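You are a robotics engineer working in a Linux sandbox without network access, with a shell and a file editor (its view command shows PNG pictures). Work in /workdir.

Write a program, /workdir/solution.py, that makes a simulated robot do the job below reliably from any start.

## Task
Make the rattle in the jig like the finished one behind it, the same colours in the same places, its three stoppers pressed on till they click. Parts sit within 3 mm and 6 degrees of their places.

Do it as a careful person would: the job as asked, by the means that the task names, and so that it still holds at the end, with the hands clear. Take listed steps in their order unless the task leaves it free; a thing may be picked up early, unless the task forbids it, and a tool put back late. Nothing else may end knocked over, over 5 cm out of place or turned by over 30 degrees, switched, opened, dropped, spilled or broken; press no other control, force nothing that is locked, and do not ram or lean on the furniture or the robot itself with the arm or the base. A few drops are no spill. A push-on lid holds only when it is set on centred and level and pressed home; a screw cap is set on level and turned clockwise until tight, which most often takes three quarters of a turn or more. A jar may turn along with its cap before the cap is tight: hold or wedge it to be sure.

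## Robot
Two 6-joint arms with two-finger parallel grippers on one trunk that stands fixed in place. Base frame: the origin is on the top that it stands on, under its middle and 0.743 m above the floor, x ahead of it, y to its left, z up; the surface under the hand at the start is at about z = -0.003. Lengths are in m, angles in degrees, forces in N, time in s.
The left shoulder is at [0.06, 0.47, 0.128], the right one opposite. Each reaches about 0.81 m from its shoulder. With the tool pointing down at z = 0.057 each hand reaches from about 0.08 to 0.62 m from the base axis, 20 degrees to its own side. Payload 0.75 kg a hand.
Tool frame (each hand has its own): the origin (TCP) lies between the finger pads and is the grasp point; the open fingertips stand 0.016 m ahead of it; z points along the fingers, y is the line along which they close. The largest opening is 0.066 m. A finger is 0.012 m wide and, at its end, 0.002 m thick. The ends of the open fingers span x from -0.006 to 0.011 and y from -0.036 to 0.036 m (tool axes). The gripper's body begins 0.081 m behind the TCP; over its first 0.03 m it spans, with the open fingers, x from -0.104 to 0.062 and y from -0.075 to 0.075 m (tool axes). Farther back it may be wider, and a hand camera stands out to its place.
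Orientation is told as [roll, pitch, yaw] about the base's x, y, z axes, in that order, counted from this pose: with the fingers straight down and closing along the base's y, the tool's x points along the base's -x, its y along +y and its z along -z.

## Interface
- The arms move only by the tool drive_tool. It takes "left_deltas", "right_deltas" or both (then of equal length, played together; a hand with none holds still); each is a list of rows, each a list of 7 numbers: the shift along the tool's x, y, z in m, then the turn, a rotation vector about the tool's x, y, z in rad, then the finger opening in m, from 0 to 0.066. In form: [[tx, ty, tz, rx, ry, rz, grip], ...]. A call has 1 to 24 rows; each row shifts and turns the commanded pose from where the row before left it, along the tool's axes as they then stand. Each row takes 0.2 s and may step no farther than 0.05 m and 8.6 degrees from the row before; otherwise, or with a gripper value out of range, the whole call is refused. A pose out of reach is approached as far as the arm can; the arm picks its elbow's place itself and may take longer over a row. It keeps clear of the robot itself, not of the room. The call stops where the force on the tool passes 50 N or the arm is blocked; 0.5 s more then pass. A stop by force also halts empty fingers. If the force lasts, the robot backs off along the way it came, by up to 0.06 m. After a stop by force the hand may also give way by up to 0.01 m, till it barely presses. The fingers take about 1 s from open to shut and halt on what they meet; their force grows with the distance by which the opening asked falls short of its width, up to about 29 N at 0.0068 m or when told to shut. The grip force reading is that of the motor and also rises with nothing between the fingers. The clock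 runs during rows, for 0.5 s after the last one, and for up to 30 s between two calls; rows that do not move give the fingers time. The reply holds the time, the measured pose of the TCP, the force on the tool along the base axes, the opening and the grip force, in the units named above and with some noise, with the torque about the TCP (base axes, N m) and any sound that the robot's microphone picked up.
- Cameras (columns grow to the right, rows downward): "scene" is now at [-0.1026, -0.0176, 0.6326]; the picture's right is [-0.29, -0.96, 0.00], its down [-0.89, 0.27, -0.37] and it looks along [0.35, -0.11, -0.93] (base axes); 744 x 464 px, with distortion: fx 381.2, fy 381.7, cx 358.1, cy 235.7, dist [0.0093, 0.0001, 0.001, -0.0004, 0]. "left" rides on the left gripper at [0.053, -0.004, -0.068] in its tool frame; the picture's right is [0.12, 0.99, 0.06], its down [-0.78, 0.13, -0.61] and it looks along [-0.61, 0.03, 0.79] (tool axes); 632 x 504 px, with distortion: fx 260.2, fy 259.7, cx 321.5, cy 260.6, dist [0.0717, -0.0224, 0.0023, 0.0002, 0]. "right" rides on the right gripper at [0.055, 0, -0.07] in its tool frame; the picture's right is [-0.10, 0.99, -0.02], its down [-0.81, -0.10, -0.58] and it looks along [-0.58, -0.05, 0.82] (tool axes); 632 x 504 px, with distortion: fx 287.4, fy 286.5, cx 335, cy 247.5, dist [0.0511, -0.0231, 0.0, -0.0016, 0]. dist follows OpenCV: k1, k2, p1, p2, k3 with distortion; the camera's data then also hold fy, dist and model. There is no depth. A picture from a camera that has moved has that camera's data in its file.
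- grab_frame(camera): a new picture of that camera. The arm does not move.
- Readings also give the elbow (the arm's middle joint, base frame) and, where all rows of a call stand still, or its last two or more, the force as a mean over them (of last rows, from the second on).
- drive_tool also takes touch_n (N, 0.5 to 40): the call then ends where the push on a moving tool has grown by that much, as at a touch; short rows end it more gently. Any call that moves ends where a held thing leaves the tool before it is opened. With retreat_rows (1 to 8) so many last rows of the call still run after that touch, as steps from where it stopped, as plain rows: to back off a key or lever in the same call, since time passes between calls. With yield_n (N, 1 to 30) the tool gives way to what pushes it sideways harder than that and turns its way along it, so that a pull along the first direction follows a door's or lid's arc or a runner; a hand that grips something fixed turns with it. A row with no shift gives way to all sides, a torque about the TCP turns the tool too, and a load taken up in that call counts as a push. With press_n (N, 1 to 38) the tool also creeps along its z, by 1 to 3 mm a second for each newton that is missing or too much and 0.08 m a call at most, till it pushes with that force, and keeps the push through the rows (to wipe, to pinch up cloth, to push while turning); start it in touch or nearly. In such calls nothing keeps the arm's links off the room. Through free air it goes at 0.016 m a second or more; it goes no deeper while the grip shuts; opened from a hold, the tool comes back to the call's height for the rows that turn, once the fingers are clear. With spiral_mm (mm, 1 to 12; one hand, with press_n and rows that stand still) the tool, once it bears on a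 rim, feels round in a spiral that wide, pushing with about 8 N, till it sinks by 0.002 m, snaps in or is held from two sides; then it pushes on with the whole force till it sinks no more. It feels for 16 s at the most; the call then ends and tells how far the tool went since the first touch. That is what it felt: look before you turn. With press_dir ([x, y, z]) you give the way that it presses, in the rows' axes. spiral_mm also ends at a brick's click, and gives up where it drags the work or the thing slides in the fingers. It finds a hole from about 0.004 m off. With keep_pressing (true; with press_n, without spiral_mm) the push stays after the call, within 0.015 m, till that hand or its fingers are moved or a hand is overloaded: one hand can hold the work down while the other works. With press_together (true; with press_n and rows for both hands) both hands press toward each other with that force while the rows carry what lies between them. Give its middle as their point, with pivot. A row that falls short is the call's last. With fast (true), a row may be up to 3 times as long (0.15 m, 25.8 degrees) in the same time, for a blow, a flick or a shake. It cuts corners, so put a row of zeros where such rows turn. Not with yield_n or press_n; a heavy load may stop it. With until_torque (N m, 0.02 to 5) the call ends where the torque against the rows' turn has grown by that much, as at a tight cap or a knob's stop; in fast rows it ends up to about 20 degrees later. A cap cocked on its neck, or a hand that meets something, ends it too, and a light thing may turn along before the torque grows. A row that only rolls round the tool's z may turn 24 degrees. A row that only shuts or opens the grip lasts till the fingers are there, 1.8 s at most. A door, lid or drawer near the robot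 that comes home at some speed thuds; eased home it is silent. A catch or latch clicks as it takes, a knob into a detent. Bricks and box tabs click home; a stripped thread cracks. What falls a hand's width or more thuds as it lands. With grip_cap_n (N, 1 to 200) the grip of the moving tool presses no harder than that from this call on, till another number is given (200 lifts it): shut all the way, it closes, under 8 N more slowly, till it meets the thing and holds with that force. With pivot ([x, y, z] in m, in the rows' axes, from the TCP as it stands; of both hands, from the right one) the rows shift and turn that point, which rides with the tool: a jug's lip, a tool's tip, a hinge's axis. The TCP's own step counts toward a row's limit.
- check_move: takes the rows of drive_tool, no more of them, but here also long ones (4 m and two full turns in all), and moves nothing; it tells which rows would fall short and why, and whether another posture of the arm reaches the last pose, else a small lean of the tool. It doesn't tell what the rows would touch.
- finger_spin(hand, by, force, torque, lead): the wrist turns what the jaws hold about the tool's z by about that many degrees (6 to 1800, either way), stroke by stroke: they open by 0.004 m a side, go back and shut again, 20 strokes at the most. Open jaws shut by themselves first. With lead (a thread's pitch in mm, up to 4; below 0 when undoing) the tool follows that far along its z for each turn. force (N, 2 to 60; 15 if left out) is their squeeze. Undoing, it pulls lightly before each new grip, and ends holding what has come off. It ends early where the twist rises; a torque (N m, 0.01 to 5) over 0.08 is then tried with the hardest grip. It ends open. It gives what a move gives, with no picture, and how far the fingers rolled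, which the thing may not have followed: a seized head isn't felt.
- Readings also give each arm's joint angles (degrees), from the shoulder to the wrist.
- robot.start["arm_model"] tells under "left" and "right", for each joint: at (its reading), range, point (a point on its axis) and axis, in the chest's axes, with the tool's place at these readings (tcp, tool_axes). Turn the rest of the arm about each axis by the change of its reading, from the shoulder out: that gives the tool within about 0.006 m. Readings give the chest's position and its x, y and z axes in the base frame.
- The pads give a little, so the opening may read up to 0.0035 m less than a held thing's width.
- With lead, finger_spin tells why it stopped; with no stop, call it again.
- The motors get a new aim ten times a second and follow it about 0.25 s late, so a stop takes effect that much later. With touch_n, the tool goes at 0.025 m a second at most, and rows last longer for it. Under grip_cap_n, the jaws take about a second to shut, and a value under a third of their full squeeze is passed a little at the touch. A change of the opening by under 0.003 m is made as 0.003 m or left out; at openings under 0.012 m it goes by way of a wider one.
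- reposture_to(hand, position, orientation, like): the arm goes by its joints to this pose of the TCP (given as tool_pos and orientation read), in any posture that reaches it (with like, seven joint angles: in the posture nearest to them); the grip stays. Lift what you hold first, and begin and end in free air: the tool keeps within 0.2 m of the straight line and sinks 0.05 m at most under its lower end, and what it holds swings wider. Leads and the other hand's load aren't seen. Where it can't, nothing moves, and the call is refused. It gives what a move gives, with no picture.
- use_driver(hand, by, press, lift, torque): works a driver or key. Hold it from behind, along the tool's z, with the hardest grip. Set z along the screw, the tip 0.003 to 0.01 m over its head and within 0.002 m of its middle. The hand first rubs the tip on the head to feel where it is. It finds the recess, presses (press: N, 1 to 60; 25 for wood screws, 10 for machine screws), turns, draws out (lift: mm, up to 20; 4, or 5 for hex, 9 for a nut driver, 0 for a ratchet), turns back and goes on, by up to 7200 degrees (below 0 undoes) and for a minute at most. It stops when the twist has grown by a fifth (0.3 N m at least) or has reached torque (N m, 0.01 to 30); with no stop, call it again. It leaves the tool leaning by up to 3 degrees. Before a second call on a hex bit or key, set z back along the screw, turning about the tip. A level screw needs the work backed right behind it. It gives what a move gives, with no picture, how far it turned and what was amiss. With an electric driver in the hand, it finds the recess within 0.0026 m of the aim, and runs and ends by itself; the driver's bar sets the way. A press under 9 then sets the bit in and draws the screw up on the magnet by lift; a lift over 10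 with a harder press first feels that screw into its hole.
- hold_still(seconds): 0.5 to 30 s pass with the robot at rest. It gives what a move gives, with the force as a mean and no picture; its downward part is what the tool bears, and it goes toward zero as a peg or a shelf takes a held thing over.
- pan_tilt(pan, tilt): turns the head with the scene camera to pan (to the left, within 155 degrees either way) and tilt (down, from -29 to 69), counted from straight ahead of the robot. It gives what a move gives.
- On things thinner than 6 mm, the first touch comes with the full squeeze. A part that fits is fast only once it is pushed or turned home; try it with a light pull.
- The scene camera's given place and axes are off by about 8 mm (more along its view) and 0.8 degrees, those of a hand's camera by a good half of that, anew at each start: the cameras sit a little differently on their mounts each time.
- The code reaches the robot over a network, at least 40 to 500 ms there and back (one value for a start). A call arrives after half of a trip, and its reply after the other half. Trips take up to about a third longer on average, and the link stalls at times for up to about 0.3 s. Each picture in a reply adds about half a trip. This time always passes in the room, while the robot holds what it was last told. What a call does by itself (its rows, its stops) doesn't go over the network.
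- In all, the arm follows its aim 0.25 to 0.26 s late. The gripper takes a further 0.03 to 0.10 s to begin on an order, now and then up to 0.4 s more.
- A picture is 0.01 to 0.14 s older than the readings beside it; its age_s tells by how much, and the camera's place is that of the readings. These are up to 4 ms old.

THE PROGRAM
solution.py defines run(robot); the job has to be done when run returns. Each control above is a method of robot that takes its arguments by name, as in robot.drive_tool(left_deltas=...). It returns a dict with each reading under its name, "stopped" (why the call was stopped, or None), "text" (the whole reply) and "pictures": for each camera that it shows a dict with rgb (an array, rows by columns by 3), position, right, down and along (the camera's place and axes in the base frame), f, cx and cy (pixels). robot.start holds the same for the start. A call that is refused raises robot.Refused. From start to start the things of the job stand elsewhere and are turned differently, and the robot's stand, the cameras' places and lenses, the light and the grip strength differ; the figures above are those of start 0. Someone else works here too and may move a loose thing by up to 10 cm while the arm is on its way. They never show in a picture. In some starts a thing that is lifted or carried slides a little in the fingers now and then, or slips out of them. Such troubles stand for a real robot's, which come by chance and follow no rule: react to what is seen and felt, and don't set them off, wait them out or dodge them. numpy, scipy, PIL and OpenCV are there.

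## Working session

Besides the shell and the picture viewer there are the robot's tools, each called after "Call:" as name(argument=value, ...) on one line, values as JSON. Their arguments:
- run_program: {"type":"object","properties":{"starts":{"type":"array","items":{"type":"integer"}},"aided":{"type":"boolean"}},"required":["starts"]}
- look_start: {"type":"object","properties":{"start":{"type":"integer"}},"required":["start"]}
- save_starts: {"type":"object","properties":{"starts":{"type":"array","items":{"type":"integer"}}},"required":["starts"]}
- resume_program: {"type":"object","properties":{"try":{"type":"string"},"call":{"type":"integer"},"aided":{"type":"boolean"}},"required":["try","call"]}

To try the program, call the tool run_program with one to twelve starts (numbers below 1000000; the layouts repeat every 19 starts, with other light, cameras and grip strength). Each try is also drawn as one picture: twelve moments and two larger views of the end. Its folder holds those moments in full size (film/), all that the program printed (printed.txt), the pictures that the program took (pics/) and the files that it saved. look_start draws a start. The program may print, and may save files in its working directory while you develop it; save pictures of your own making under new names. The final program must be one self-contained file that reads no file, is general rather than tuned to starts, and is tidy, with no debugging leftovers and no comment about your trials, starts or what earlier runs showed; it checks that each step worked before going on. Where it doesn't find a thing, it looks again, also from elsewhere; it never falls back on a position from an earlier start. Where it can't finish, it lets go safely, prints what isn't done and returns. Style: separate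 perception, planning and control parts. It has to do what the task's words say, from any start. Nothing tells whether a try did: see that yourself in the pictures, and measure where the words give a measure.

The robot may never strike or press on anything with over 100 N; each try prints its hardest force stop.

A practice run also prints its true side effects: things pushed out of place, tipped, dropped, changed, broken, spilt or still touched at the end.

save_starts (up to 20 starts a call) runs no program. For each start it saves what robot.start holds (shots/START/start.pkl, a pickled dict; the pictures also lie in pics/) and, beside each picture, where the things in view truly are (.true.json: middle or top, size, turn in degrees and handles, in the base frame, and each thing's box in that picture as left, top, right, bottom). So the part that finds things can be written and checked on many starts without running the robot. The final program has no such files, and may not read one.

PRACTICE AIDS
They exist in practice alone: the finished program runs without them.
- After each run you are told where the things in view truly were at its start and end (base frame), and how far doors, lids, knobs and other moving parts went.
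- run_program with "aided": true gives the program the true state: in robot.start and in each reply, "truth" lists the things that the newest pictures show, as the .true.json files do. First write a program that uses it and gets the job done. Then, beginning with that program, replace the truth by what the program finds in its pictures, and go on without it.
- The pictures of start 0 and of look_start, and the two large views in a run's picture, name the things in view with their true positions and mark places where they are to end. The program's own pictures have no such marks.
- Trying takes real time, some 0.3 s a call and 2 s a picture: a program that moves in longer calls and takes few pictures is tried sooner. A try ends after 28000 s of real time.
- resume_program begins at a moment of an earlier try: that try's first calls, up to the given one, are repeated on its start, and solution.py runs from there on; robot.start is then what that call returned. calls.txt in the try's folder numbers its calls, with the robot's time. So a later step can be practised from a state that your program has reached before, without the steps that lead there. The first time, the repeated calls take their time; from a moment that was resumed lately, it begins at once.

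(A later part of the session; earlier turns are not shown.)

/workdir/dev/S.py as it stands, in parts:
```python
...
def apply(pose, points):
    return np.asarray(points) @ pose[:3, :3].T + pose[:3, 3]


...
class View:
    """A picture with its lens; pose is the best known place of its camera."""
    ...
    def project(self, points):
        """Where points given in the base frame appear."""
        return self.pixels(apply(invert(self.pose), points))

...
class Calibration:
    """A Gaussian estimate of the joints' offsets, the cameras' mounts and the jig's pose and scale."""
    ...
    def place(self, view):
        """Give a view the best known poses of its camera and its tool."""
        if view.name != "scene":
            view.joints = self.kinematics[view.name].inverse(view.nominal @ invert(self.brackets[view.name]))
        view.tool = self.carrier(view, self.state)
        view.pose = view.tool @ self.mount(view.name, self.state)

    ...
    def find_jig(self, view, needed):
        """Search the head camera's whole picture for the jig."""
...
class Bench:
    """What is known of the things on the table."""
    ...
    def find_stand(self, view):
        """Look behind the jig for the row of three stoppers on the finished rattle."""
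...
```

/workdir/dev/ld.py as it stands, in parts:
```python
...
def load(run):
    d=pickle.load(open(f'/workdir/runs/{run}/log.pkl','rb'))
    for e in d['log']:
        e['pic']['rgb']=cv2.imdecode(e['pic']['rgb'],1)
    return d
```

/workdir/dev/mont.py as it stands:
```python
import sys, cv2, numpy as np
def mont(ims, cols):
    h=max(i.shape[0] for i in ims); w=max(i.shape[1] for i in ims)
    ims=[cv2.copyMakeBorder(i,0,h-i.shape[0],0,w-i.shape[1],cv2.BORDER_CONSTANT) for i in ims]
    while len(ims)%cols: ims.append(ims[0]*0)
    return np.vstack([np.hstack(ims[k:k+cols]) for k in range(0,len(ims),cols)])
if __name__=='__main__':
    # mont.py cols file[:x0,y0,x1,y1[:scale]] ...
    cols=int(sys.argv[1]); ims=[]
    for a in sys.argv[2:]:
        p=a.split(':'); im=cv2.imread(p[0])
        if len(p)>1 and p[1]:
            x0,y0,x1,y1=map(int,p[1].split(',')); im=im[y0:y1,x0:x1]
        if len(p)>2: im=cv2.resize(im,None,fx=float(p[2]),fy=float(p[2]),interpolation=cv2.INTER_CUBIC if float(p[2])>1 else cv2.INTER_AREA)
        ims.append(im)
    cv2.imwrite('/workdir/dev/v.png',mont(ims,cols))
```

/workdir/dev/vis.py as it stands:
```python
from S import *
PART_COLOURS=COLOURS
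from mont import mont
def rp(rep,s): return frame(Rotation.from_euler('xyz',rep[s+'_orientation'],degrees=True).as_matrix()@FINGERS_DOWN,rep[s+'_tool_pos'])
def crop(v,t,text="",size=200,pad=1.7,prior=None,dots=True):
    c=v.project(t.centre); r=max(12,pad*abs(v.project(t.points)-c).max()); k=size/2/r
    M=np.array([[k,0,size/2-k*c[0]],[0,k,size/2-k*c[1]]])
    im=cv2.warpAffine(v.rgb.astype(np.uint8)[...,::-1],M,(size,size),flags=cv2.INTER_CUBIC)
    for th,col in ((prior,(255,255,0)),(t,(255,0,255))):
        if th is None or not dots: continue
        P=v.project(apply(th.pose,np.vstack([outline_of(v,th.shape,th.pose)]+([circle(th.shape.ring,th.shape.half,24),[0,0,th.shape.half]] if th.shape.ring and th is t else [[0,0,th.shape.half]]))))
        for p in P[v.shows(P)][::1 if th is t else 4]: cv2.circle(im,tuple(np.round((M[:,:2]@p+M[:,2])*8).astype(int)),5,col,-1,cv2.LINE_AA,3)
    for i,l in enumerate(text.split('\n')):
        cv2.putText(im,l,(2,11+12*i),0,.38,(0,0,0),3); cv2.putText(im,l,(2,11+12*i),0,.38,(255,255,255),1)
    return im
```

```bash
cd /workdir; ls runs/046_start87/pics | head -40; cat src/30_views.py src/32_jig.py
```

```text
000_left.json
000_left.png
000_right.json
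000_right.png
000_scene.json
000_scene.png
007_scene.json
007_scene.png
009_scene.json
009_scene.png
011_scene.json
011_scene.png
013_scene.json
013_scene.png
020_scene.json
020_scene.png
022_scene.json
022_scene.png
024_scene.json
024_scene.png
026_scene.json
026_scene.png
033_scene.json
033_scene.png
035_scene.json
035_scene.png
037_scene.json
037_scene.png
039_scene.json
039_scene.png
# ======================================================================================
# Perception: pictures and edge fitting
# ======================================================================================


class View:
    """A picture with its lens; pose is the best known place of its camera."""

    def __init__(self, name, picture):
        self.name = name
        self.rgb = np.asarray(picture["rgb"], np.float32)
        self.focal = np.array([picture["f"], picture.get("fy", picture["f"])])
        self.centre = np.array([picture["cx"], picture["cy"]])
        self.distortion = np.array(picture.get("dist", np.zeros(5)), float)
        axes = np.transpose([picture["right"], picture["down"], picture["along"]])
        self.nominal = frame(Rotation.from_matrix(axes).as_matrix(), picture["position"])
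        self.pose = self.nominal
        self.hidden = np.zeros(self.rgb.shape[:2], np.uint8)
        self.joints = self.tool = self.opening = None
        self.cache = {}

    def pixels(self, points):
        """Where points given in the camera's frame appear."""
        flat = points[..., :2] / np.maximum(points[..., 2:], 0.01)
        x, y = np.moveaxis(np.clip(flat, -2, 2), -1, 0)
        k1, k2, p1, p2, k3 = self.distortion
        r2 = np.minimum(x * x + y * y, 2.5)
        gain = 1 + r2 * (k1 + r2 * (k2 + r2 * k3))
        skew = np.stack([2 * p1 * x * y + p2 * (r2 + 2 * x * x), 2 * p2 * x * y + p1 * (r2 + 2 * y * y)], -1)
        return (flat * gain[..., None] + skew) * self.focal + self.centre

    def project(self, points):
        """Where points given in the base frame appear."""
        return self.pixels(apply(invert(self.pose), points))

    def sample(self, pixels, image=None):
        image = self.rgb if image is None else image
        grid = np.asarray(pixels, np.float32).reshape(len(pixels), -1, 2)
        values = cv2.remap(image, grid, None, cv2.INTER_LINEAR, borderMode=cv2.BORDER_REPLICATE)
        return values.reshape(pixels.shape[:-1] + image.shape[2:])

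    def shows(self, pixels):
        """Which pixels lie well inside the picture and are not hidden."""
        inside = (pixels > 4).all(-1) & (pixels < np.array(self.hidden.shape[::-1]) - 5).all(-1)
        central = length((pixels - self.centre) / self.focal) < 1.4
        return inside & central & (self.sample(pixels, self.hidden) == 0)

    def hide(self, points, margin=3):
        """Mark the picture of a convex body as of no use."""
        points = apply(invert(self.pose), points)
        front, behind = points[points[:, 2] > 0.01][:, None], points[points[:, 2] <= 0.01]
        cut = front + (behind - front) * (front[..., 2:] - 0.01) / (front - behind)[..., 2:]
        if len(front):
            hull = cv2.convexHull(np.round(self.pixels(np.vstack([*front, *cut]))).astype(np.int32))
            cv2.fillConvexPoly(self.hidden, hull, 255)
            cv2.polylines(self.hidden, [hull], True, 255, 2 * margin + 1)

    def without(self, bodies, margin=3):
        """A copy of this view in which more convex bodies are hidden."""
        other = object.__new__(View)
        other.__dict__.update(self.__dict__, hidden=self.hidden.copy())
        for points in bodies:
            other.hide(points, margin)
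        return other


def warmth(colours):
    """Positive on wood, near zero on grey, negative on the table."""
    return (colours[..., 0] - colours[..., 2]) / (colours[..., 0] + colours[..., 2] + 20)


def brightness(colours):
    return np.log(colours.mean(-1) + 12)


def glare(colours):
    """Near 1 where the sun bleaches a warm colour."""
    return (colours[..., 0] / 255) ** 4


def tones(colours):
    """Colours on a scale on which a step shows alike in the shade and in the glare."""
    return np.log(colours + 30) + (colours / 255) ** 6


def chroma(colours):
    """Red against green and green against blue: much the same in light and in shade."""
    return (colours[..., :2] - colours[..., 1:]) / (colours[..., :2] + colours[..., 1:] + 16)


def silhouette(points, eye, count):
    """Evenly spread points on the outline of a convex body that is seen from the eye."""
    rays = (points - eye) @ turn_between(-UP, unit(points.mean(0) - eye))
    flat = rays[:, :2] / rays[:, 2:]
    order = cv2.convexHull(flat.astype(np.float32), returnPoints=False)[:, 0]
    order = np.r_[order, order[0]]
    way = np.r_[0, np.cumsum(length(np.diff(flat[order], axis=0)))]
    return np.stack([np.interp(np.arange(count) / count * way[-1], way, values) for values in points[order].T], 1)


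def outward_normals(to_pixels, points, tangents, outward):
    """The unit normals of an outline in the picture."""
    here = to_pixels(points)
    normals = unit((to_pixels(points + 1e-4 * tangents) - here)[:, ::-1] * [-1, 1])
    return normals * np.sign(((to_pixels(points + 1e-4 * outward) - here) * normals).sum(1))[:, None]


def profiles(view, pixels, normals, reach):
    """The colours along each normal, pixel by pixel."""
    lines = pixels[:, None] + normals[:, None] * np.arange(-reach, reach + 1)[:, None]
    along = (normals[:, ::-1] * [-1, 1])[:, None]
    return sum(view.sample(lines + side * along) for side in (-1, 0, 1)) / 3


def summit(values, peak):
    """The place of each row's peak, to a fraction of a column."""
    before, top, after = (values[np.arange(len(peak)), peak + k] for k in (-1, 0, 1))
    return peak + np.clip(0.5 * (after - before) / np.maximum(2 * top - before - after, 1e-3), -1, 1)


def find_edges(view, pixels, normals, reach, inwardness, any_step=0.0):
    """Search along each normal for the step from inside to outside: its place and its strength."""
    colours = profiles(view, pixels, normals, reach + 3)
    level, logs = (uniform_filter1d(values, 3, 1) for values in (inwardness(colours), tones(colours)))
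    drop = level[:, 1:-5] - level[:, 5:-1] + any_step * length(logs[:, 2:-4] - logs[:, 4:-2])
    best = (drop * np.exp(-0.35 * np.linspace(-1, 1, 2 * reach + 1) ** 2)).argmax(1)
    rows = np.arange(len(best))
    slope = length(colours[:, 2:] - colours[:, :-2])
    peak = best + 1 + slope[rows[:, None], best[:, None] + [1, 2, 3]].argmax(1)
    return pixels + normals * (summit(slope, peak) - reach - 2)[:, None], drop[rows, best]


def find_ridges(view, pixels, normals, reach):
    """Search along each normal for a thin white line: its place and its strength, which is NaN in full glare."""
    level = uniform_filter1d(profiles(view, pixels, normals, reach + 4).min(-1), 3, 1)
    ridge = level[:, 3:-3] - (level[:, :-6] + level[:, 6:]) / 2
    peak = 1 + ridge[:, 1:-1].argmax(1)
    before, top, after = (level[np.arange(len(peak)), peak + k] for k in (0, 3, 6))
    beside = np.maximum(before, after)
    strength = np.where(beside < 248, (top - beside) / np.minimum(beside + 30, 285 - beside), np.nan)
    return pixels + normals * (summit(ridge, peak) - reach - 1)[:, None], strength


def solve(residuals, values, mean, covariance, tolerance, rounds=3):
    """Robust least squares with a Gaussian prior: the best values and their covariance."""
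    prior = invert(covariance)
    for _ in range(rounds):
        errors = residuals(values)
        slopes = np.stack([residuals(values + step) - errors for step in 1e-6 * np.eye(len(values))], 1) / 1e-6
        change = np.zeros(len(values))
        for _ in range(4):
            weighted = slopes.T / (1 + ((errors + slopes @ change) / tolerance) ** 2)
            information = weighted @ slopes + prior
            change = -np.linalg.solve(information, weighted @ errors + prior @ (values - mean))
        values = values + change
    return values, invert(information)


@dataclass
class Fit:
    values: np.ndarray
    covariance: np.ndarray
    matched: int = 0
    tried: int = 1

    @property
    def quality(self):
        return self.matched / self.tried


def fit_outline(measure, values, mean, covariance, reaches):
    """Fit a model to edges that are sought ever closer to it.

    measure(values, reach) gives the number of edge points sought and a function that tells, for
    any values, by how many pixels the model misses those that were found.
    """
    fit = Fit(values, covariance)
    for reach in reaches:
        tried, residuals = measure(fit.values, reach)
        if tried < 8:
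            return Fit(values, covariance)
        best, spread = solve(residuals, fit.values, mean, covariance, max(0.6, reach / 4), rounds=2)
        fit = Fit(best, spread, int((abs(residuals(best)) < 1.0).sum()), tried)
    return fit
# ======================================================================================
# Perception: the jig, the boards and the calibration of arms and cameras
# ======================================================================================

JIG_BOXES = np.concatenate([[PLATE], RAILS, STICK, PINS])
JIG_WARMTH = np.array([0] + [1] * 6 + [0] * 3 + [-1])  # the last entry is the table
FIRST_PIN, SCREW = 7, -2


def first_hit(boxes, eye, points):
    """The box that each ray from the eye meets first (-1: none), and at what share of its way."""
    shares = (boxes - eye) / (points - eye + 1e-12)[:, None, None]
    enter, leave = shares.min(2).max(-1), shares.max(2).min(-1)
    enter = np.where((enter < leave) & (enter > 0), enter, np.inf)
    return np.where(np.isfinite(enter.min(1)), enter.argmin(1), -1), enter.min(1)


def seat(pin, layer):
    """The pose of a part on the stick."""
    return frame(origin=[PIN_X[pin], 0, SEATS[layer]])


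def stack_bodies(pose, filled):
    """The parts on a stick that holds so many on each pin, as convex bodies."""
    return [apply(pose @ seat(pin, layer), LAYERS[layer].points * 1.08)
            for pin, count in enumerate(filled) for layer in range(count)]


def jig_outline(eye, focal, filled):
    """The points of the jig's outline seen from the eye: tangents, outward ways, owners, signs."""
    pieces = []
    for owner, box in enumerate(JIG_BOXES[:5]):
        for axis, side, level in itertools.product((0, 1), repeat=3):
            along = np.arange(box[0, axis] + 2 * MM, box[1, axis] - MM, 4 * MM)
            points = np.tile([box[side, 0], box[side, 1], box[level, 2]], (len(along), 1))
            points[:, axis] = along
            pieces.append((points, np.eye(3)[axis], np.eye(3)[1 - axis] * (2 * side - 1) + UP * (2 * level - 1), owner))
    for number, x in enumerate(PIN_X):
        loop = silhouette(PIN + [x, 0, 0], eye, 50)
        bare = loop[:, 2] > np.r_[PADDLE_TOP, SEATS + [shape.half for shape in LAYERS]][filled[number]] + 3 * MM
        pieces.append((loop[bare], unit(np.roll(loop, 1, 0) - np.roll(loop, -1, 0))[bare],
                       (loop - loop.mean(0))[bare], FIRST_PIN + number))
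    ring = circle(1.0, count=10)
    pieces += [(screw + SCREW_RADIUS * ring, np.cross(UP, ring), ring, SCREW) for screw in SCREWS]
    points, tangents, outward = (np.vstack([np.broadcast_to(piece[k], piece[0].shape) for piece in pieces])
                                 for k in range(3))
    owners = np.concatenate([np.full(len(piece[0]), piece[3]) for piece in pieces])

    across = unit(np.cross(tangents, points - eye))
    outward = across * np.sign((across * outward).sum(1))[:, None]
    pixel = outward * length(points - eye)[:, None] / focal
    inside, beside, outside = (first_hit(JIG_BOXES, eye, points + k * pixel)[0] for k in (-1.5, 0.5, 3))
    signs = np.sign(JIG_WARMTH[inside] - JIG_WARMTH[outside])
    clean = (inside == owners) & (signs != 0) & (JIG_WARMTH[beside] == JIG_WARMTH[outside])
    seen = np.where(owners == SCREW, first_hit(JIG_BOXES, eye, points)[1] > 0.99, clean | (owners >= FIRST_PIN))
    seen &= (length(pixel) < 1.1 * MM) | ((owners >= 0) & (owners < FIRST_PIN))
    return points[seen], tangents[seen], outward[seen], owners[seen], signs[seen]


def relief(boxes, levels, step):
    """A grid of points on top of some boxes and on the table around them, and how warm each should look."""
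    points = plane_grid(*abs(boxes[..., :2]).max((0, 1)) + 0.016, step)
    pattern = np.full(points.shape[:2], -0.7, np.float32)
    for box, level in zip(boxes, levels):
        covered = ((points >= box[0]) & (points <= box[1]))[..., :2].all(-1)
        pattern[covered], points[covered, 2] = level, box[1, 2]
    return points, cv2.GaussianBlur(pattern, (0, 0), 0.8)


def match_from_above(view, boxes, levels, around, span, turns):
    """Find a flat pattern of warm and cool boxes near a pose: how well it matches, and its pose."""
    step = 4 * MM
    points, pattern = relief(boxes, levels, step)
    warm = cv2.GaussianBlur(warmth(view.rgb), (0, 0), 0.8)
    warm[view.hidden > 0] = np.percentile(warm, 30)
    grid = plane_grid(*points[-1, -1, :2] + span, step, boxes[0, 1, 2])
    best = (-1.0, around)
    for angle in turns:
        pose = around @ frame(turn(z=angle))
        scores = cv2.matchTemplate(view.sample(view.project(apply(pose, grid)), warm), pattern, cv2.TM_CCOEFF_NORMED)
        _, score, _, place = cv2.minMaxLoc(scores)
        if score > best[0]:
            offset = (np.array(place) - (np.array(scores.shape[::-1]) - 1) / 2) * step
            best = (score, pose @ frame(origin=[*offset, 0]))
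    return best


class Calibration:
    """A Gaussian estimate of the joints' offsets, the cameras' mounts and the jig's pose and scale."""

    JOINTS = {"left": slice(0, 6), "right": slice(6, 12)}
    MOUNT = {"left": slice(12, 18), "right": slice(18, 24), "scene": slice(24, 30)}
    JIG = slice(30, 35)
    WOBBLE = slice(35, 41)  # what the model leaves unexplained in one picture
    PLAY = slice(41, 44)  # the stick's shift and turn between the rails

    def __init__(self, kinematics, brackets):
        self.kinematics, self.brackets = kinematics, brackets
        joints = np.radians([2.5, 0.7, 0.7, 5.0, 2.5, 3.5])
        mount = [0.8 * DEG] * 3 + [3 * MM, 3 * MM, 6 * MM]
        head = [0.8 * DEG] * 3 + [6 * MM, 6 * MM, 12 * MM]
        self.state = np.r_[np.zeros(30), 0.3, 0.0, -4 * MM, 0.0, 1.0]
        self.covariance = np.diag(np.r_[joints, joints, mount, mount, head, 0.3, 0.3, 5 * MM, 1.0, 0.05] ** 2)
        self.play = np.zeros(3)
        self.filled = [0, 0, 0]  # how many parts are on each pin

    @property
    def scale(self):
        return self.state[34]

    @property
    def table(self):
        return self.state[32]

    def offsets(self, side):
        return self.state[self.JOINTS[side]]

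    def jig(self, values=None):
        """The jig's frame, with its scale."""
        x, y, z, yaw, scale = (self.state if values is None else values)[self.JIG]
        return frame(turn(z=yaw) * scale, [x, y, z])

    def stick(self, play=None):
        """The stick's frame within the jig's."""
        x, y, angle = self.play if play is None else play
        return frame(turn(z=angle), [x, y - angle * PIN_X[1], 0])

    def mount(self, name, values):
        return self.brackets.get(name, np.eye(4)) @ twist(values[self.MOUNT[name]])

    def carrier(self, view, values):
        """The true pose of the tool or the head that carries a camera."""
        if view.name == "scene":
            return view.nominal
        return self.kinematics[view.name].forward(view.joints + values[self.JOINTS[view.name]])

    def place(self, view):
        """Give a view the best known poses of its camera and its tool."""
        if view.name != "scene":
            view.joints = self.kinematics[view.name].inverse(view.nominal @ invert(self.brackets[view.name]))
        view.tool = self.carrier(view, self.state)
        view.pose = view.tool @ self.mount(view.name, self.state)

    def learn_from_fingers(self, views):
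        """Correct a hand camera's mount by the open fingers' outline, which alone stays sharp in the views' mean."""
        view = views[0].without([])
        view.rgb, opening = np.mean([one.rgb for one in views], 0), np.mean([one.opening for one in views])
        edges = [(TIP_FRONT, TIP_BACK - TIP_FRONT, [0, -1, 1], 10), (TIP_BACK, 0.04 * BACK_EDGE, [-1, -1, 0], 20),
                 (TIP_OUTER, 0.018 * OUTER_EDGE, [1, 0, 1], 16)]
        finger = np.concatenate([[(start + [0, opening / 2, 0] + share * way, way, out)
                                  for share in np.linspace(0.12, 0.88, count)] for start, way, out, count in edges])
        points, tangents, outward = np.concatenate([finger, finger * [1, -1, 1]]).transpose(1, 0, 2)

        def to_pixels(values, some):
            return view.pixels(apply(invert(self.mount(view.name, values)), some))

        def measure(values, reach):
            found, drop = find_edges(view, to_pixels(values, points), normals, reach, lambda c: -brightness(c))
            return len(points), lambda v: ((to_pixels(v, points) - found) * normals).sum(1)[drop > 0.1]

        normals = outward_normals(lambda some: to_pixels(self.state, some), points, tangents, outward)
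        fit = fit_outline(measure, self.state, self.state, self.covariance, (14, 7, 4, 3))
        if fit.quality > 0.75:
            self.state, self.covariance = fit.values, fit.covariance
        return fit.quality > 0.75

    def learn_from_jig(self, view, rough=None, needed=0.6):
        """Fit the jig's edges, from a rough state if one is given; gives the stick's frame if enough are met."""
        wobble = [0.15 * DEG] * 3 + [0.5 * MM] * 3 if view.name != "scene" else [0.2 * DEG] * 3 + [3 * MM] * 3
        mean = np.r_[self.state, np.zeros(6), self.play]
        covariance = block_diag(self.covariance, np.diag(np.r_[wobble, 0.4 * MM, 0.4 * MM, 0.2 * DEG] ** 2))

        def seen_from_camera(values):
            camera = self.carrier(view, values) @ twist(values[self.WOBBLE]) @ self.mount(view.name, values)
            return invert(camera) @ self.jig(values)

        def measure(values, reach):
            pose = seen_from_camera(values)
            outline = jig_outline(invert(pose)[:3, 3], view.focal[0], self.filled)
            pixels = view.pixels(apply(pose, outline[0]))
            uncovered = view.without(stack_bodies(view.pose @ pose, self.filled)).shows(pixels)
            shown = np.where(outline[3] >= FIRST_PIN, view.shows(pixels), uncovered)
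            if shown.sum() < 40:
                return 0, None
            points, tangents, outward, owners, signs = (column[shown] for column in outline)
            normals = outward_normals(lambda some: view.pixels(apply(pose, some)), points, tangents, outward)
            pins, screws = (owners >= FIRST_PIN)[:, None], (owners == SCREW)[:, None]

            def to_pixels(v):
                moved = np.where(pins, apply(self.stick(v[self.PLAY]), points), points)
                return view.pixels(apply(seen_from_camera(v), moved))

            def inwardness(colours):
                steel = -length(chroma(colours)) - 0.3 * glare(colours)
                wood = warmth(colours) + 0.2 * glare(colours) * (owners > 0)[:, None]
                return np.select([pins, screws], [steel, 0.4 * brightness(colours)], signs[:, None] * wood)

            found, drop = find_edges(view, to_pixels(values), normals, reach, inwardness, 0.15 * pins)
            return len(points), lambda v: ((to_pixels(v) - found) * normals).sum(1)[drop > 0.04]

        if rough is None:
            fit = fit_outline(measure, mean, mean, covariance, (4, 3, 2) if view.name == "scene" else (10, 6, 4, 3))
        else:
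            fit = fit_outline(measure, np.r_[rough, mean[35:]], mean, covariance, (24, 16, 10, 6, 4, 3))
        if fit.quality < needed or fit.matched < 50:
            return None
        self.state, self.covariance, self.play = fit.values[:35], fit.covariance[:35, :35], fit.values[self.PLAY]
        self.place(view)
        return view.pose @ seen_from_camera(fit.values) @ self.stick()

    def find_jig(self, view, needed):
        """Search the head camera's whole picture for the jig."""
        score, pose = match_from_above(view, JIG_BOXES[:7], JIG_WARMTH, frame(origin=[0.25, 0.0, self.table]),
                                       0.4, np.arange(0, 360, 4) * DEG)
        if score < 0.6:
            return False
        self.state[[30, 31, 33]] = *pose[:2, 3], heading(pose[:, 0])
        return self.learn_from_jig(view, None, needed) is not None

    def search_jig(self, view):
        """A likely state in which the jig's wood lies on warm pixels, found by ever finer random steps."""
        points, pattern = relief(JIG_BOXES[:7], JIG_WARMTH, 6 * MM)
        warm = cv2.GaussianBlur(warmth(view.rgb), (0, 0), 2.0)

        def to_pixels(values):
            camera = self.carrier(view, values) @ self.mount(view.name, values)
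            return view.pixels(apply(invert(camera) @ self.jig(values), points.reshape(-1, 3)))

        best, dice = self.state, np.random.default_rng(0)
        for spread in np.geomspace(1.3, 0.1, 12):
            states = np.vstack([best, dice.multivariate_normal(best, spread ** 2 * self.covariance, 120)])
            pixels = np.array([to_pixels(values) for values in states])
            seen, meant = (np.ma.array(levels, mask=~view.shows(pixels)).anom(1).filled(0)
                           for levels in np.broadcast_arrays(view.sample(pixels, warm), pattern.ravel()))
            best = states[((seen * meant).sum(1) / (length(seen) + 0.1) / (length(meant) + 3)).argmax()]
        return best

    def track_jig(self, view, needed=0.52, first=False):
        """The stick's frame in a hand's view, searched for if it is not where expected; else None."""
        stick = None if first else self.learn_from_jig(view, None, needed)
        return self.learn_from_jig(view, self.search_jig(view), needed + 0.1) if stick is None else stick


def finger_bodies(view):
    """The convex pieces of both fingers, in the base frame."""
    return [apply(view.tool, (piece + [0, view.opening / 2, 0]) * [1, way, 1])
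            for piece in (BLADE, KNUCKLE) for way in (1, -1)]
```

```bash
cd /workdir; cat src/36_bench.py; cat dev/jf2.py | head -50
```

```text
# ======================================================================================
# Perception: the map of the table
# ======================================================================================

SEEN_ONCE, SEEN_TWICE, JUST_HANDLED = 1, 2, 4  # added to the score of a part on the map


def name_colours(samples):
    """The colours of the parts on each pin, by samples of them; the kit has two tops and one bead of each colour."""
    def hue(place):
        tints = chroma(samples[place])
        return wrap(heading(length(tints) @ tints) - 70 * DEG)

    def paleness(pin):
        return np.percentile(samples[pin, 1], 40, 0).min() / np.median(samples[pin, 3], 0).max()

    tops = sorted(itertools.product(range(3), (0, 2)), key=hue)
    *dark, white = sorted(range(3), key=paleness)
    black, blue = sorted(dark, key=lambda pin: -np.median(warmth(samples[pin, 1])))
    names = dict(zip(tops + [(white, 1), (black, 1), (blue, 1)],
                     ("red", "red", "yellow", "yellow", "green", "green", "white", "black", "blue")))
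    return tuple(tuple(names.get((pin, layer), "orange") for layer in range(4)) for pin in range(3))


class Bench:
    """What is known of the things on the table."""

    def __init__(self, calibration):
        self.calibration = calibration
        self.stand_from_jig = None
        self.boards = []
        self.parts = []  # the loose ones, and spots that may be some
        self.missing = None  # the colour of a part that is not where it should be

    @property
    def ground(self):
        """The jig's frame without its scale."""
        jig = self.calibration.jig()
        return frame(jig[:3, :3] / self.calibration.scale, jig[:3, 3])

    @property
    def stand(self):
        return self.ground @ self.stand_from_jig

    @property
    def rest(self):
        """The frame of the place on the handle where a bottle top changes hands."""
        return self.calibration.jig() @ self.calibration.stick() @ frame(origin=REST)

    def find_stand(self, view):
        """Look behind the jig for the row of three stoppers on the finished rattle."""
        known = self.stand_from_jig is not None
        around = self.stand_from_jig if known else frame(origin=[0, 0.25, 0])
        shifts = plane_grid(*(0.03, 0.04) if known else (0.1, 0.07), 2 * MM)
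        blur = 1.0 if view.name == "scene" else 5.0
        level = cv2.GaussianBlur(beyond_wood(likeness_picture(view, "orange")), (0, 0), blur)

        def orange(pin, aside):
            point = apply(around @ ON_STAND @ seat(pin, 3), [aside, 0, 0])
            return view.sample(view.project(apply(self.ground, point + shifts)), level)

        scores = np.cbrt(np.prod([np.maximum(orange(pin, 0) - (orange(pin, 0.025) + orange(pin, -0.025)) / 2, 0)
                                  for pin in range(3)], 0))
        if scores.max() > 0.15:
            self.stand_from_jig = shifted(around, shifts.reshape(-1, 3)[scores.argmax()])
        return scores.max() > 0.15

    def read_pattern(self, view):
        """The finished rattle's colours, pin by pin from the bottom up, or None."""
        samples = {}
        for pin in range(3):
            guess = Thing("orange", self.stand @ ON_STAND @ seat(pin, 3))
            stopper = fit_thing(view, guess, 0.5 * DEG, 4 * MM, 10 * MM)
            front = heading(apply(invert(stopper.pose), view.pose[:3, 3])) + np.linspace(-1.1, 1.1, 21)
            for layer, height in enumerate(SEATS - SEATS[3] - [0, 3 * MM, 0, 0]):
                points = [turn(z=angle) @ [0.95 * LAYERS[layer].radius, 0, height] for angle in front]
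                pixels = view.project(apply(stopper.pose, points))
                if stopper.score < 0.5 or view.shows(pixels).mean() < 0.6:
                    return None
                samples[pin, layer] = view.sample(pixels[view.shows(pixels)])
        return name_colours(samples)

    def open_table(self, view):
        """A copy of a view in which the stand above its foot, the robot's feet and the mounted parts are hidden."""
        feet = ROBOT[:5] + np.array([[1, 1, 0], [-1, -1, 0]]) * 9 * MM
        stand = np.maximum(STAND, [-np.inf, -np.inf, 30 * MM])
        bodies = [apply(self.stand, corners(box)) for box in stand] + [corners(box) for box in feet]
        return view.without(bodies + stack_bodies(self.calibration.jig(), self.calibration.filled), 1)

    def find_boards(self, view):
        jig = self.calibration.jig()
        view, self.boards = self.open_table(view).without([apply(jig, corners(PLATE))], 0), []
        for _ in range(2):
            score, pose = match_from_above(view, BOARD[None], [1], jig, 0.55, np.arange(0, 180, 4) * DEG)
            if score > 0.65:
                board = fit_thing(view, Thing("wood", pose), [1e-4, 1e-4, 3 * DEG], [0.01, 0.01, 1e-4], 4 * MM)
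                self.boards.append(board)
                view.hide(board.points, 0)
        return len(self.boards) == 2

    def spot_parts(self, view):
        """Take the likeliest spots of each colour in a head camera's view for the loose parts."""
        view = self.open_table(view)
        plane = frame(origin=[0.2, 0, self.calibration.table + 14 * MM])
        self.parts = [Thing(colour, frame(np.eye(3) * self.calibration.scale, point), min(score, 1.0))
                      for colour in COLOURS for score, point in find_spots(view, colour, plane, (0.45, 0.68))[:4]]

    def examine(self, views, point):
        """Bring the map up to date around a point by two views from near by; gives the parts seen in both."""
        views = [self.open_table(view) for view in views]
        for number, board in enumerate(self.boards):
            if length(board.centre - point) < 0.16:
                found = fit_thing(views[0], board, [1e-4, 1e-4, 3 * DEG], [0.01, 0.01, 2 * MM], 20 * MM)
                found.pose[2, 3] = self.calibration.table
                self.boards[number] = found if found.score > 0.6 else board
        plane = frame(origin=[*point[:2], self.calibration.table + 14 * MM])
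        seen = []
        for look, (first, second) in itertools.product([*COLOURS, "sunlit orange"], (views, views[::-1])):
            colour = look.split()[-1]
            for score, spot in find_spots(first, look, plane, (0.15, 0.15))[:4]:
                known = [part.score for part in seen
                         if part.colour == colour and length((part.centre - spot)[:2]) < 12 * MM]
                if max(known, default=0) > SEEN_TWICE + 0.88 * (look == colour) or score < 0.12:
                    continue
                part = locate_part(first, look, spot, self.calibration.scale, colour == self.missing)
                if part is not None:
                    again = fit_thing(second, part, np.radians([1.5, 1.5, 10]), 0.7 * MM, 12 * MM)
                    sureness = recognised(second, again)
                    again.score, part.score = SEEN_TWICE + (part.score + sureness) / 2, SEEN_ONCE + part.score
                    seen.append(replace(again if sureness else part, colour=colour))
        unseen = [part for part in self.parts if length(part.centre - point) > 0.1 or not any(
            view.shows(view.project(part.centre + circle(part.radius + 5 * MM))).all() for view in views)]
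        self.parts = []
        for part in sorted(seen, key=lambda part: -part.score) + unseen:
            if all(length((part.centre - kept.centre)[:2]) > kept.radius + 5 * MM for kept in self.parts):
                self.parts.append(part)
        return [part for part in self.parts if part in seen and part.score > SEEN_TWICE]

    def obstacles(self, spare=None):
        """All that stands on the table, but for one part, as rows of x, y, yaw, half sizes, rounding and top.

        A doubtful spot on the jig is taken for a piece of the jig.
        """
        def block(pose, box):
            middle, half = apply(pose, box.mean(0)), length(pose[:3, 0]) * (box[1] - box[0]) / 2
            return [*middle[:2], heading(pose[:, 0]), *half[:2], 0, middle[2] + half[2]]

        def post(point, radius, height):
            return [*point[:2], 0, 0, 0, radius, point[2] + height]

        jig = self.calibration.jig()
        rows = [block(np.eye(4), box) for box in ROBOT] + [block(jig, box) for box in JIG_BOXES]
        rows += [post(arm.shoulder, 0.075, 0.17) for arm in self.calibration.kinematics.values()]
        rows += [block(self.stand, box) for box in (*STAND, BEYOND_STAND)]
        rows += [post(body.mean(0), np.ptp(body[:, 0]) / 2, np.ptp(body[:, 2]) / 2)
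                 for body in stack_bodies(jig, self.calibration.filled)]
        radius, height = PEDESTAL if spare and spare.shape is CAP else PEG
        for board in self.boards:
            rows += [block(board.pose, BOARD)] + [post(peg, radius, height) for peg in apply(board.pose, BOARD_PEGS)
                                                  if not spare or length((peg - spare.centre)[:2]) > 2 * radius]
        rows += [post(part.centre, part.radius, part.half) for part in self.parts if part is not spare
                 and (part.score > SEEN_TWICE or (abs(apply(invert(jig), part.centre)) > PLATE[1])[:2].any())]
        return np.array(rows)
# overlay of jig fits even if rejected, matched points green: jf2.py RUN n n n
from rec import *
import sys,S
r=sys.argv[1]; ims=[]; fo=S.fit_outline; fe=S.find_edges; L={}
def fo2(*a):
    f=fo(*a); L['q']=f.quality; a[0](f.values,3); f.matched=f.tried; return f
def fe2(view,px,*a):
    o=fe(view,px,*a); L['e']=(px,*o); return o
S.fit_outline=fo2; S.find_edges=fe2
for n in map(int,sys.argv[2:]):
    e=list(recs(r,['learn_from_jig'],n,n))[-1]
    v=e['args'][0]; c=mkcal(r,e['pre']); c.place(v); c.learn_from_jig(*e['args'])
    im=np.ascontiguousarray(v.rgb[...,::-1].astype(np.uint8))
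    for p,f,d in zip(*L['e']): cv2.circle(im,tuple(np.round(p).astype(int)),1,(255,0,0) if d<.04 else (0,200,0) if length(p-f)<1 else (0,0,255),-1)
    cv2.putText(im,f'{n} {L["q"]:.2f}',(5,20),0,.7,(255,0,255),2); ims.append(im[:330])
cv2.imwrite('v.png',mont(ims,min(3,len(ims))))
```

View /workdir/runs/046_start87/pics/007_scene.png

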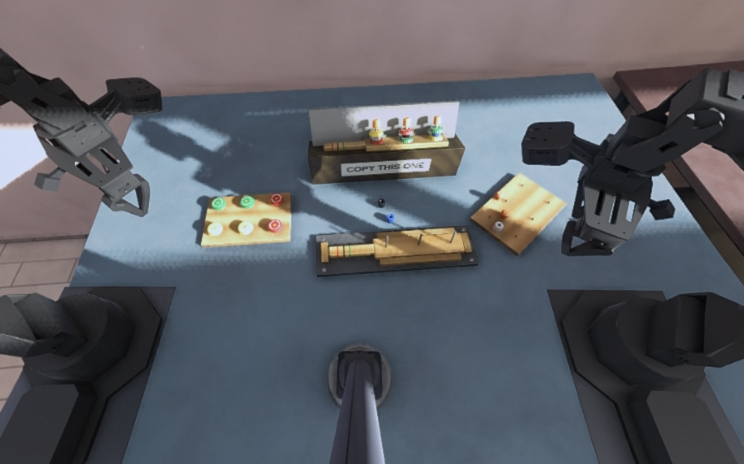

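```bash
cd /workdir/dev; cat base.py pics.py; cat ../runs/046_start87/pics/007_scene.json; grep -l "find_jig" t*.py; ls ../shots | wc -l
```

```text
import numpy as np, time, pickle, cv2
from scipy.spatial.transform import Rotation as Rot
R0 = np.diag([-1., 1., -1.])
def rpy2R(o): return Rot.from_euler('xyz', o, degrees=True).as_matrix() @ R0
def R2rpy(R): return Rot.from_matrix(R @ R0).as_euler('xyz', degrees=True)
class Arm:
    def __init__(s, robot, side):
        s.r = robot; s.side = side; s.upd(robot.start)
        s.cp = s.p.copy(); s.cR = s.R.copy(); s.g = min(0.066, s.rep[side+'_opening'])
    def upd(s, rep):
        s.rep = rep; s.p = np.array(rep[s.side+'_tool_pos']); s.R = rpy2R(rep[s.side+'_orientation'])
    def rows(s, p, R, g, step=0.04, ang=8.0):
        rv = Rot.from_matrix(s.cR.T @ R).as_rotvec()
        n = int(max(1, np.ceil(np.linalg.norm(p-s.cp)/step), np.ceil(np.degrees(np.linalg.norm(rv))/ang)))
        out = []; Rk = s.cR
        for k in range(n):
            out.append([float(x) for x in (*(Rk.T @ (p-s.cp)/n), *(rv/n), g)])
            Rk = Rk @ Rot.from_rotvec(rv/n).as_matrix()
        return out
    def move(s, p, R=None, g=None, step=0.04, still=0, **kw):
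        p = np.array(p, float); R = s.cR if R is None else R; g = s.g if g is None else g
        rows = s.rows(p, R, g, step) + [[0,0,0,0,0,0,g]]*still
        for i in range(0, len(rows), 24):
            s.upd(s.r.drive_tool(**{s.side+'_deltas': rows[i:i+24]}, **kw))
        s.cp = p; s.cR = R; s.g = g
        s.show()
        return s.rep
    def show(s):
        print(s.side, 't', s.rep['clock'], 'cmd', np.round(s.cp,4), 'err mm', np.round((s.p-s.cp)*1e3,1), 'deg', np.round(np.degrees(Rot.from_matrix(s.R@s.cR.T).as_rotvec()),1), 'F', s.rep[s.side+'_ft_force'], 'open', s.rep[s.side+'_opening'], s.rep['stopped'])
from rec import *
import sys
ims=[]
for n in sys.argv[2:]:
    im=cv2.imread(picfile(sys.argv[1],int(n))); cv2.putText(im,n,(5,20),0,.7,(255,0,255),2); ims.append(im)
cv2.imwrite('v.png',mont(ims,min(3,len(ims))))
{"position": [-0.0881, 0.0001, 0.6425], "right": [0.0005, -1.0, 0.0], "down": [-0.8658, -0.0004, -0.5003], "along": [0.5003, 0.0003, -0.8658], "f": 349.6, "cx": 357.5, "cy": 233.2, "fy": 350.2, "dist": [-0.0028, 0.0237, 0.0009, 0.0006, 0], "model": "radial", "age_s": 0.042}t1.py
t10.py
t20.py
t21.py
t30.py
t4.py
t43.py
t5.py
t6.py
t7.py
t8.py
t9.py
118
```

```bash
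cd /workdir; cat src/34_parts.py; cat dev/t43.py; cat dev/rec.py
```

```text
# ======================================================================================
# Perception: the parts
# ======================================================================================


def likeness(colour, colours):
    """How much like a thing of this colour pixels look: about 1 more on it than beside it."""
    red, green = np.moveaxis(chroma(colours), -1, 0)
    blue = np.maximum(-2 * (red + green) - 0.4, 0)
    if "sunlit" in colour:  # half bleached and half in the shade, it is known by its edges alone
        return np.zeros_like(blue)
    if colour == "white":
        return 0.7 * np.log(colours.min(-1) + 12) - 0.8 * np.maximum(red + green, 0)
    if colour in ("black", "shaded white"):
        return -0.7 * np.log(colours.max(-1) + 12) - 0.7 * blue
    bleached = np.clip((colours[..., :2].min(-1) - 195) / 80, 0, 0.4)
    level = {"red": 3 * (red - 0.7 * abs(green) - 0.04), "green": 4 * np.minimum(-red, green),
             "yellow": 2.5 * (green - 2 * abs(red)) + 0.2 + bleached, "blue": blue,
             "orange": 3.5 * np.minimum(red, 2 * green - red + 0.15) + 0.5, "wood": 4 * warmth(colours)}[colour]
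    return np.maximum(level, 0)


def beyond_wood(level):
    """What is left of a likeness to orange when that of bare wood is taken off."""
    return np.maximum(level - 0.85, 0)


def likeness_picture(view, colour):
    if colour not in view.cache:
        view.cache[colour] = likeness(colour, cv2.GaussianBlur(view.rgb, (0, 0), 1.0))
    return view.cache[colour]


def best_places(scores, points, apart):
    peaks = (scores > 0.08) & (scores == cv2.dilate(scores, np.ones((2 * apart + 1,) * 2)))
    return sorted(zip(scores[peaks], points[peaks]), key=lambda spot: -spot[0])


def find_spots(view, colour, plane, half):
    """The places on a level plane that stand out like a part of this colour, the best first."""
    if colour == "sunlit orange":
        return find_rims(view, plane, half)
    step = 2 * MM
    points = apply(plane, plane_grid(*half, step))
    pixels = view.project(points)
    level = view.sample(pixels, likeness_picture(view, colour))
    radius = shape_of(colour).radius / step
    if colour == "orange":
        level = beyond_wood(level)
    elif colour == "white":  # the dark hole is filled in
        level = cv2.morphologyEx(level, cv2.MORPH_CLOSE, cv2.getStructuringElement(cv2.MORPH_ELLIPSE, (5, 5)))
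    smooth = cv2.GaussianBlur(level, (0, 0), 0.8)
    rings = (circle(size, count=12)[:, :2] for size in (0.5 * radius, radius + 3.5))
    within, around = (np.sort([shift_image(smooth, way, order=0, mode="nearest") for way in ring], 0) for ring in rings)
    return best_places((within[:9].mean(0) - around[7:11].mean(0)) * view.shows(pixels), points, round(1.3 * radius))


def find_rims(view, plane, half):
    """The places on a level plane at which two round edges show like those of a stopper, the best first."""
    points = apply(plane, plane_grid(*half, MM))
    scores = view.shows(view.project(points)).astype(np.float32)
    for radius, height in STOPPER_RIMS:
        image = tones(view.sample(view.project(points + UP * height)))
        inner, outer = (np.array([cv2.getRectSubPix(image, image.shape[1::-1], tuple(way[:2] + np.divide(half, MM)))
                                  for way in circle(radius / MM + side, count=16)]) for side in (-0.8, 1.0))
        scores *= np.sqrt(np.minimum(length(inner - outer), 0.4).mean(0))
    return best_places(scores, points, 10)


def loop_in_picture(view, pose, loop):
    """The pixels of a closed loop given in a thing's frame, and its outward normals."""
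    pixels = view.project(apply(pose, loop))
    normals = unit((np.roll(pixels, 1, 0) - np.roll(pixels, -1, 0))[:, ::-1] * [-1, 1])
    return pixels, normals * np.sign(((pixels - pixels.mean(0)) * normals).sum())


def top_shown(view, pose):
    """How squarely a thing's top faces the camera: from 1 to -1."""
    return unit(apply(invert(pose), view.pose[:3, 3]))[2]


def outline_of(view, shape, pose):
    return silhouette(shape.points, apply(invert(pose), view.pose[:3, 3]), 64 if shape.radius < 0.02 else 150)


def outline_contrast(view, thing, offsets=np.zeros((1, 1, 2))):
    """How much more like a thing it looks just inside its outline than outside, for each shift of it."""
    pixels, normals = loop_in_picture(view, thing.pose, outline_of(view, thing.shape, thing.pose))
    if "sunlit" in thing.colour:
        step = length(np.subtract(*(tones(view.sample(pixels + offsets + way * normals)) for way in (-1.5, 1.5))))
    else:
        level = likeness_picture(view, thing.colour)
        step = np.subtract(*(view.sample(pixels + offsets + way * normals, level) for way in (-3, 3)))
    shown = view.shows(pixels + offsets)
    return (np.clip(step, -0.5, 0.5) * shown).sum(1) / np.maximum(shown.sum(1), 0.6 * len(pixels))


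def fit_thing(view, thing, turns, shifts, search):
    """Fit a thing to a view: the thing in its new pose, scored by the share of its outline that is met.

    turns and shifts tell by how much it may have moved, about and along the base's axes; search is
    how far away it is looked for. Blur and glare swell an outline, so that is fitted as well.
    """
    shape = thing.shape

    def posed(values):
        return frame(turn(*values[:3]) @ thing.pose[:3, :3], thing.centre + values[3:6])

    def edges(pixels, normals, reach):
        return find_edges(view, pixels, normals, reach, lambda colours: likeness(thing.colour, colours), 0.4)

    def measure(values, reach):
        loops = [(outline_of(view, shape, posed(values)), edges, 0.5 if shape.ring else 1.0, 1)]
        if shape.ring and top_shown(view, posed(values)) > 0.35:
            loops.append((circle(shape.ring, shape.half, 32), functools.partial(find_ridges, view), 2.0, 0))
        if thing.colour == "sunlit orange" and top_shown(view, posed(values)) > 0.5:
            loops.append((circle(*STOPPER_RIMS[0], 32), edges, 1.0, 0))
        tried, matches = 0, []
        for points, finder, weight, swelling in loops:
            pixels, normals = loop_in_picture(view, posed(values), points)
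            found, strength = finder(pixels + swelling * values[6] * normals, normals, reach)
            sought = view.shows(pixels) & np.isfinite(strength)
            used = sought & (strength > 0.07)
            tried += sought.sum()
            if used.sum() < 0.2 * sought.sum() - 2:  # without its ring, a bottle top is not top side up
                return 0, None
            matches.append((points[used], found[used], weight * normals[used], np.full(used.sum(), weight * swelling)))
        points, found, normals, swelling = (np.concatenate(column) for column in zip(*matches))
        return tried, lambda v: ((view.project(apply(posed(v), points)) - found) * normals).sum(1) + swelling * v[6]

    if apply(invert(view.pose), thing.centre)[2] < 0.03:
        return Thing(thing.colour, thing.pose)
    span = search * view.focal[0] / length(thing.centre - view.pose[:3, 3])
    offsets = plane_grid(span, span, 2)[..., :2].reshape(-1, 1, 2)
    scores = outline_contrast(view, thing, offsets) * (1 - 0.15 * length(offsets[:, 0]) / (span + 2))
    outline = outline_of(view, shape, thing.pose)
    expected = view.project(apply(thing.pose, outline))
    target, weights = expected + offsets[scores.argmax()], view.shows(expected)[:, None] / 3
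    start = np.r_[np.zeros(6), 0.8 * (thing.colour == "white")]
    covariance = np.diag(np.r_[turns * np.ones(3), shifts * np.ones(3), 0.7] ** 2)
    covariance[3:6, 3:6] += thing.spread
    rough, _ = solve(lambda v: ((view.project(apply(posed(v), outline)) - target) * weights).ravel(),
                     start, start, covariance, 100.0)
    fit = fit_outline(measure, rough, start, covariance, (4, 3, 2) if "sunlit" in thing.colour else (7, 5, 3, 3))
    return Thing(thing.colour, posed(fit.values), fit.matched / max(fit.tried, 30), fit.covariance[3:6, 3:6])


def refit(view, part, turns, shifts, search, needed=0.5):
    """A known part fitted anew, where it is expected or a little way off, or None."""
    best = Thing(part.colour, part.pose)
    for look, span in itertools.product([part.colour] + ["shaded white"] * (part.colour == "white"), (search, 0)):
        found = fit_thing(view, replace(part, colour=look), turns, shifts, span)
        if found.score > best.score and outline_contrast(view, found)[0] > 0.04:
            best = found
        if best.score > 0.85:
            break
    else:
        found = fit_thing(view, replace(part, colour=f"sunlit {part.colour}"), turns, shifts, 0)
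        best = max(best, replace(found, score=found.score - 0.15), key=lambda thing: thing.score)
    return replace(best, colour=part.colour) if best.score > needed else None


def inner_pixels(view, part):
    pixels = view.project(apply(part.pose, outline_of(view, part.shape, part.pose)))
    return np.vstack([pixels + share * (pixels.mean(0) - pixels) for share in (0.15, 0.35, 0.55)])


def mere_ring(view, bead):
    """Whether what was fitted as a bead is only the ring on a bottle top, with that top's colour inside it."""
    colours = view.sample(inner_pixels(view, bead))
    return np.median(length(chroma(colours)) - likeness("blue", colours)) > 0.18


def holed(view, part):
    """Whether a dark hole shows in a part's top."""
    rings = (apply(part.pose, circle(share * part.shape.radius, part.shape.half)) for share in (0.15, 0.55))
    middle, around = (brightness(view.sample(view.project(ring))) for ring in rings)
    return np.percentile(middle, 20) < np.median(around) - 0.25


def recognised(view, part):
    """How surely a fitted outline is a part of its colour: up to 1, or 0 if too doubtful."""
    inside, upright = inner_pixels(view, part), abs(part.axis[2]) > 0.98
    sureness = (part.score + outline_contrast(view, part)[0]) / 1.5
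    needed = 0.77 if not upright else 0.62 if part.shape is BEAD else 0.7
    if sureness < needed or view.shows(inside).mean() < 0.6:
        return 0
    if part.shape is CAP:
        return sureness * (abs(top_shown(view, part.pose)) > 0.35)
    hue = np.median(warmth(view.sample(inside[view.shows(inside)])))
    bluer_than_table = hue < np.percentile(warmth(view.rgb[::4, ::4]), 15) - 0.05
    return sureness * {"blue": bluer_than_table, "black": hue < 0.2 and not bluer_than_table,
                       "white": abs(hue) < 0.14 and (holed(view, part) or not upright),
                       "orange": hue > 0.3, "sunlit orange": hue > 0.04 and not holed(view, part)}[part.colour]


def locate_part(view, colour, point, scale, fallen):
    """The part that stands or lies near a point, or None. Only one that may have fallen is tried upside down."""
    def fitted(rotation, turns):
        search = 2 * MM if "sunlit" in colour else 7 * MM
        return fit_thing(view, Thing(colour, frame(rotation * scale, point)), np.radians(turns), 10 * MM, search)

    best = fitted(np.eye(3), 1.5)
    if best.score < 0.9 and "sunlit" not in colour:
        tilt, turns = (18, 6) if SHAPES[colour] is CAP else (90, [1.5, 1.5, 25])
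        others = [(fitted(turn(z=angle * DEG) @ turn(y=tilt * DEG), turns), 0.08) for angle in range(0, 360, 40)]
        if fallen and SHAPES[colour] is not BEAD:
            others.append((fitted(turn(y=np.pi), 1.5), 0.16 if SHAPES[colour].ring else 0.08))
        other, handicap = max(others, key=lambda entry: entry[0].score - entry[1])
        best = other if other.score > max(best.score + handicap, 0.7) else best
    best.score = recognised(view, best) * (abs(best.centre - point)[2] < 25 * MM)
    return best if best.score else None
from jb import *
j=job('30:52',300); print(j.planner.free_spots('right'))
v=pview(j,'30:52',min(picmap('30:52'))); print(j.calibration.find_jig(v,.6), j.bench.find_stand(v), j.bench.find_boards(v)); j.bench.spot_parts(v); print(len(j.bench.parts))
for n in sorted(picmap('30:52'))[10:14]:
    v=pview(j,'30:52',n); print(n,v.name,j.bench.read_pattern(v) if j.bench.find_stand(v) else None)
from vis import *
import pickle,glob
def rundir(r):
    a,b=r.split(':'); return f'/workdir/runs/{int(a):03d}_start{b}'
_c={}
import functools
@functools.cache
def picmap(r):
    calls=[int(l.split()[0]) for l in open(rundir(r)+'/calls.txt') if 'grab_frame' in l]
    files=sorted((f for f in glob.glob(rundir(r)+'/pics/*.png') if '/000_' not in f),key=lambda f:int(f.split('/')[-1].split('_')[0]))
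    calls=calls[-len(files):]
    return dict(zip(calls,files))
def picfile(r,n): return picmap(r)[n]
def mkview(r,d):
    v=object.__new__(View); v.__dict__.update(d); v.hidden=cv2.imdecode(d['hidden'],0); f=picfile(r,d['n'])
    if f not in _c:
        if len(_c)>20: _c.clear()
        _c[f]=(cv2.imread(f)[...,::-1].astype(np.float32),{})
    v.rgb,v.cache=_c[f]; return v
def full(r,x):
    if isinstance(x,dict) and 'focal' in x: return mkview(r,x)
    if isinstance(x,tuple) and len(x) in (3,4) and isinstance(x[0],str): return Thing(*x)
    return x
@functools.cache
def raw(r): return pickle.load(open(rundir(r)+'/rec.pkl','rb'))
def recs(r,names=None,lo=0,hi=1e9):
    for e in raw(r)['rec']:
        if (names is None or e['name'] in names) and lo<=e['args'][0]['n']<=hi:
            yield dict(e,args=[full(r,x) for x in e['args']],out=full(r,e['out']))
def mkcal(r,pre):
    st=raw(r)['start']; c=object.__new__(Calibration); c.__dict__.update(pre); c.kinematics={s:Kinematics(st['arm_model'][s],st['chest position']) for s in SIDES}; return c
```

```bash
cd /workdir/dev; cat jb.py; cat > t90.py <<'E'
from vis import *
import json,glob,sys
def fview(f):
    d=json.load(open(f[:-4]+'.json')); d['rgb']=cv2.imread(f)[...,::-1]; return View('scene',d)
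if __name__=='__main__':
  ims=[]
  for f in sorted(glob.glob('/workdir/runs/046_start87/pics/*_scene.png'))[1:5]:
    c=Calibration({}, {}); b=Bench(c); v=fview(f); c.place(v)
    ok=c.find_jig(v,.6); print(f,ok, ok and b.find_stand(v))
    p=v.project(apply(b.ground,[0.03,.24,.1])).astype(int)
    ims.append(cv2.resize(cv2.imread(f)[p[1]-40:p[1]+40,p[0]-70:p[0]+70],None,fx=5,fy=5,interpolation=cv2.INTER_CUBIC))
  cv2.imwrite('v.png',mont(ims,2))
E
python3 t90.py
```

```text
# job(RUN,n): Assembler restored from the last snapshot before call n; pview(job,RUN,n): placed view
from rec import *
import json
def _un(x):
    if isinstance(x,tuple) and len(x)==5 and isinstance(x[0],str) and x[0]=='THING': return Thing(*x[1:])
    return type(x)(map(_un,x)) if isinstance(x,(list,tuple)) else x
def job(r,n=1e9):
    st=raw(r)['start']; sn=(raw(r)['snap'][:1]+[s for s in raw(r)['snap'] if s['n']<=n])[-1]; j=object.__new__(Assembler)
    j.calibration=Calibration({s:Kinematics(st['arm_model'][s],st['chest position']) for s in SIDES},None); j.bench=Bench(j.calibration); j.planner=Planner(j.bench)
    R=type('R',(),{'start':st}); j.arms={s:Arm(R,s,j.calibration) for s in SIDES}
    for o,d in zip([j,j.calibration,j.bench,j.arms['left'],j.arms['right']],sn['state']): o.__dict__.update({k:_un(v) for k,v in d.items()})
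    j.arm=j.arms[sn['side']]; return j
def pview(j,r,n):
    f=picfile(r,n); d=json.load(open(f[:-3]+'json')); d['rgb']=cv2.imread(f)[...,::-1]; v=View(f[:-4].split('_')[-1],d); v.n=n; j.calibration.place(v)
    if v.name=='scene': return v
    v.opening=.066; return v.without(finger_bodies(v))
/workdir/runs/046_start87/pics/007_scene.png True False
/workdir/runs/046_start87/pics/009_scene.png True False
/workdir/runs/046_start87/pics/011_scene.png True False
/workdir/runs/046_start87/pics/013_scene.png True False
```

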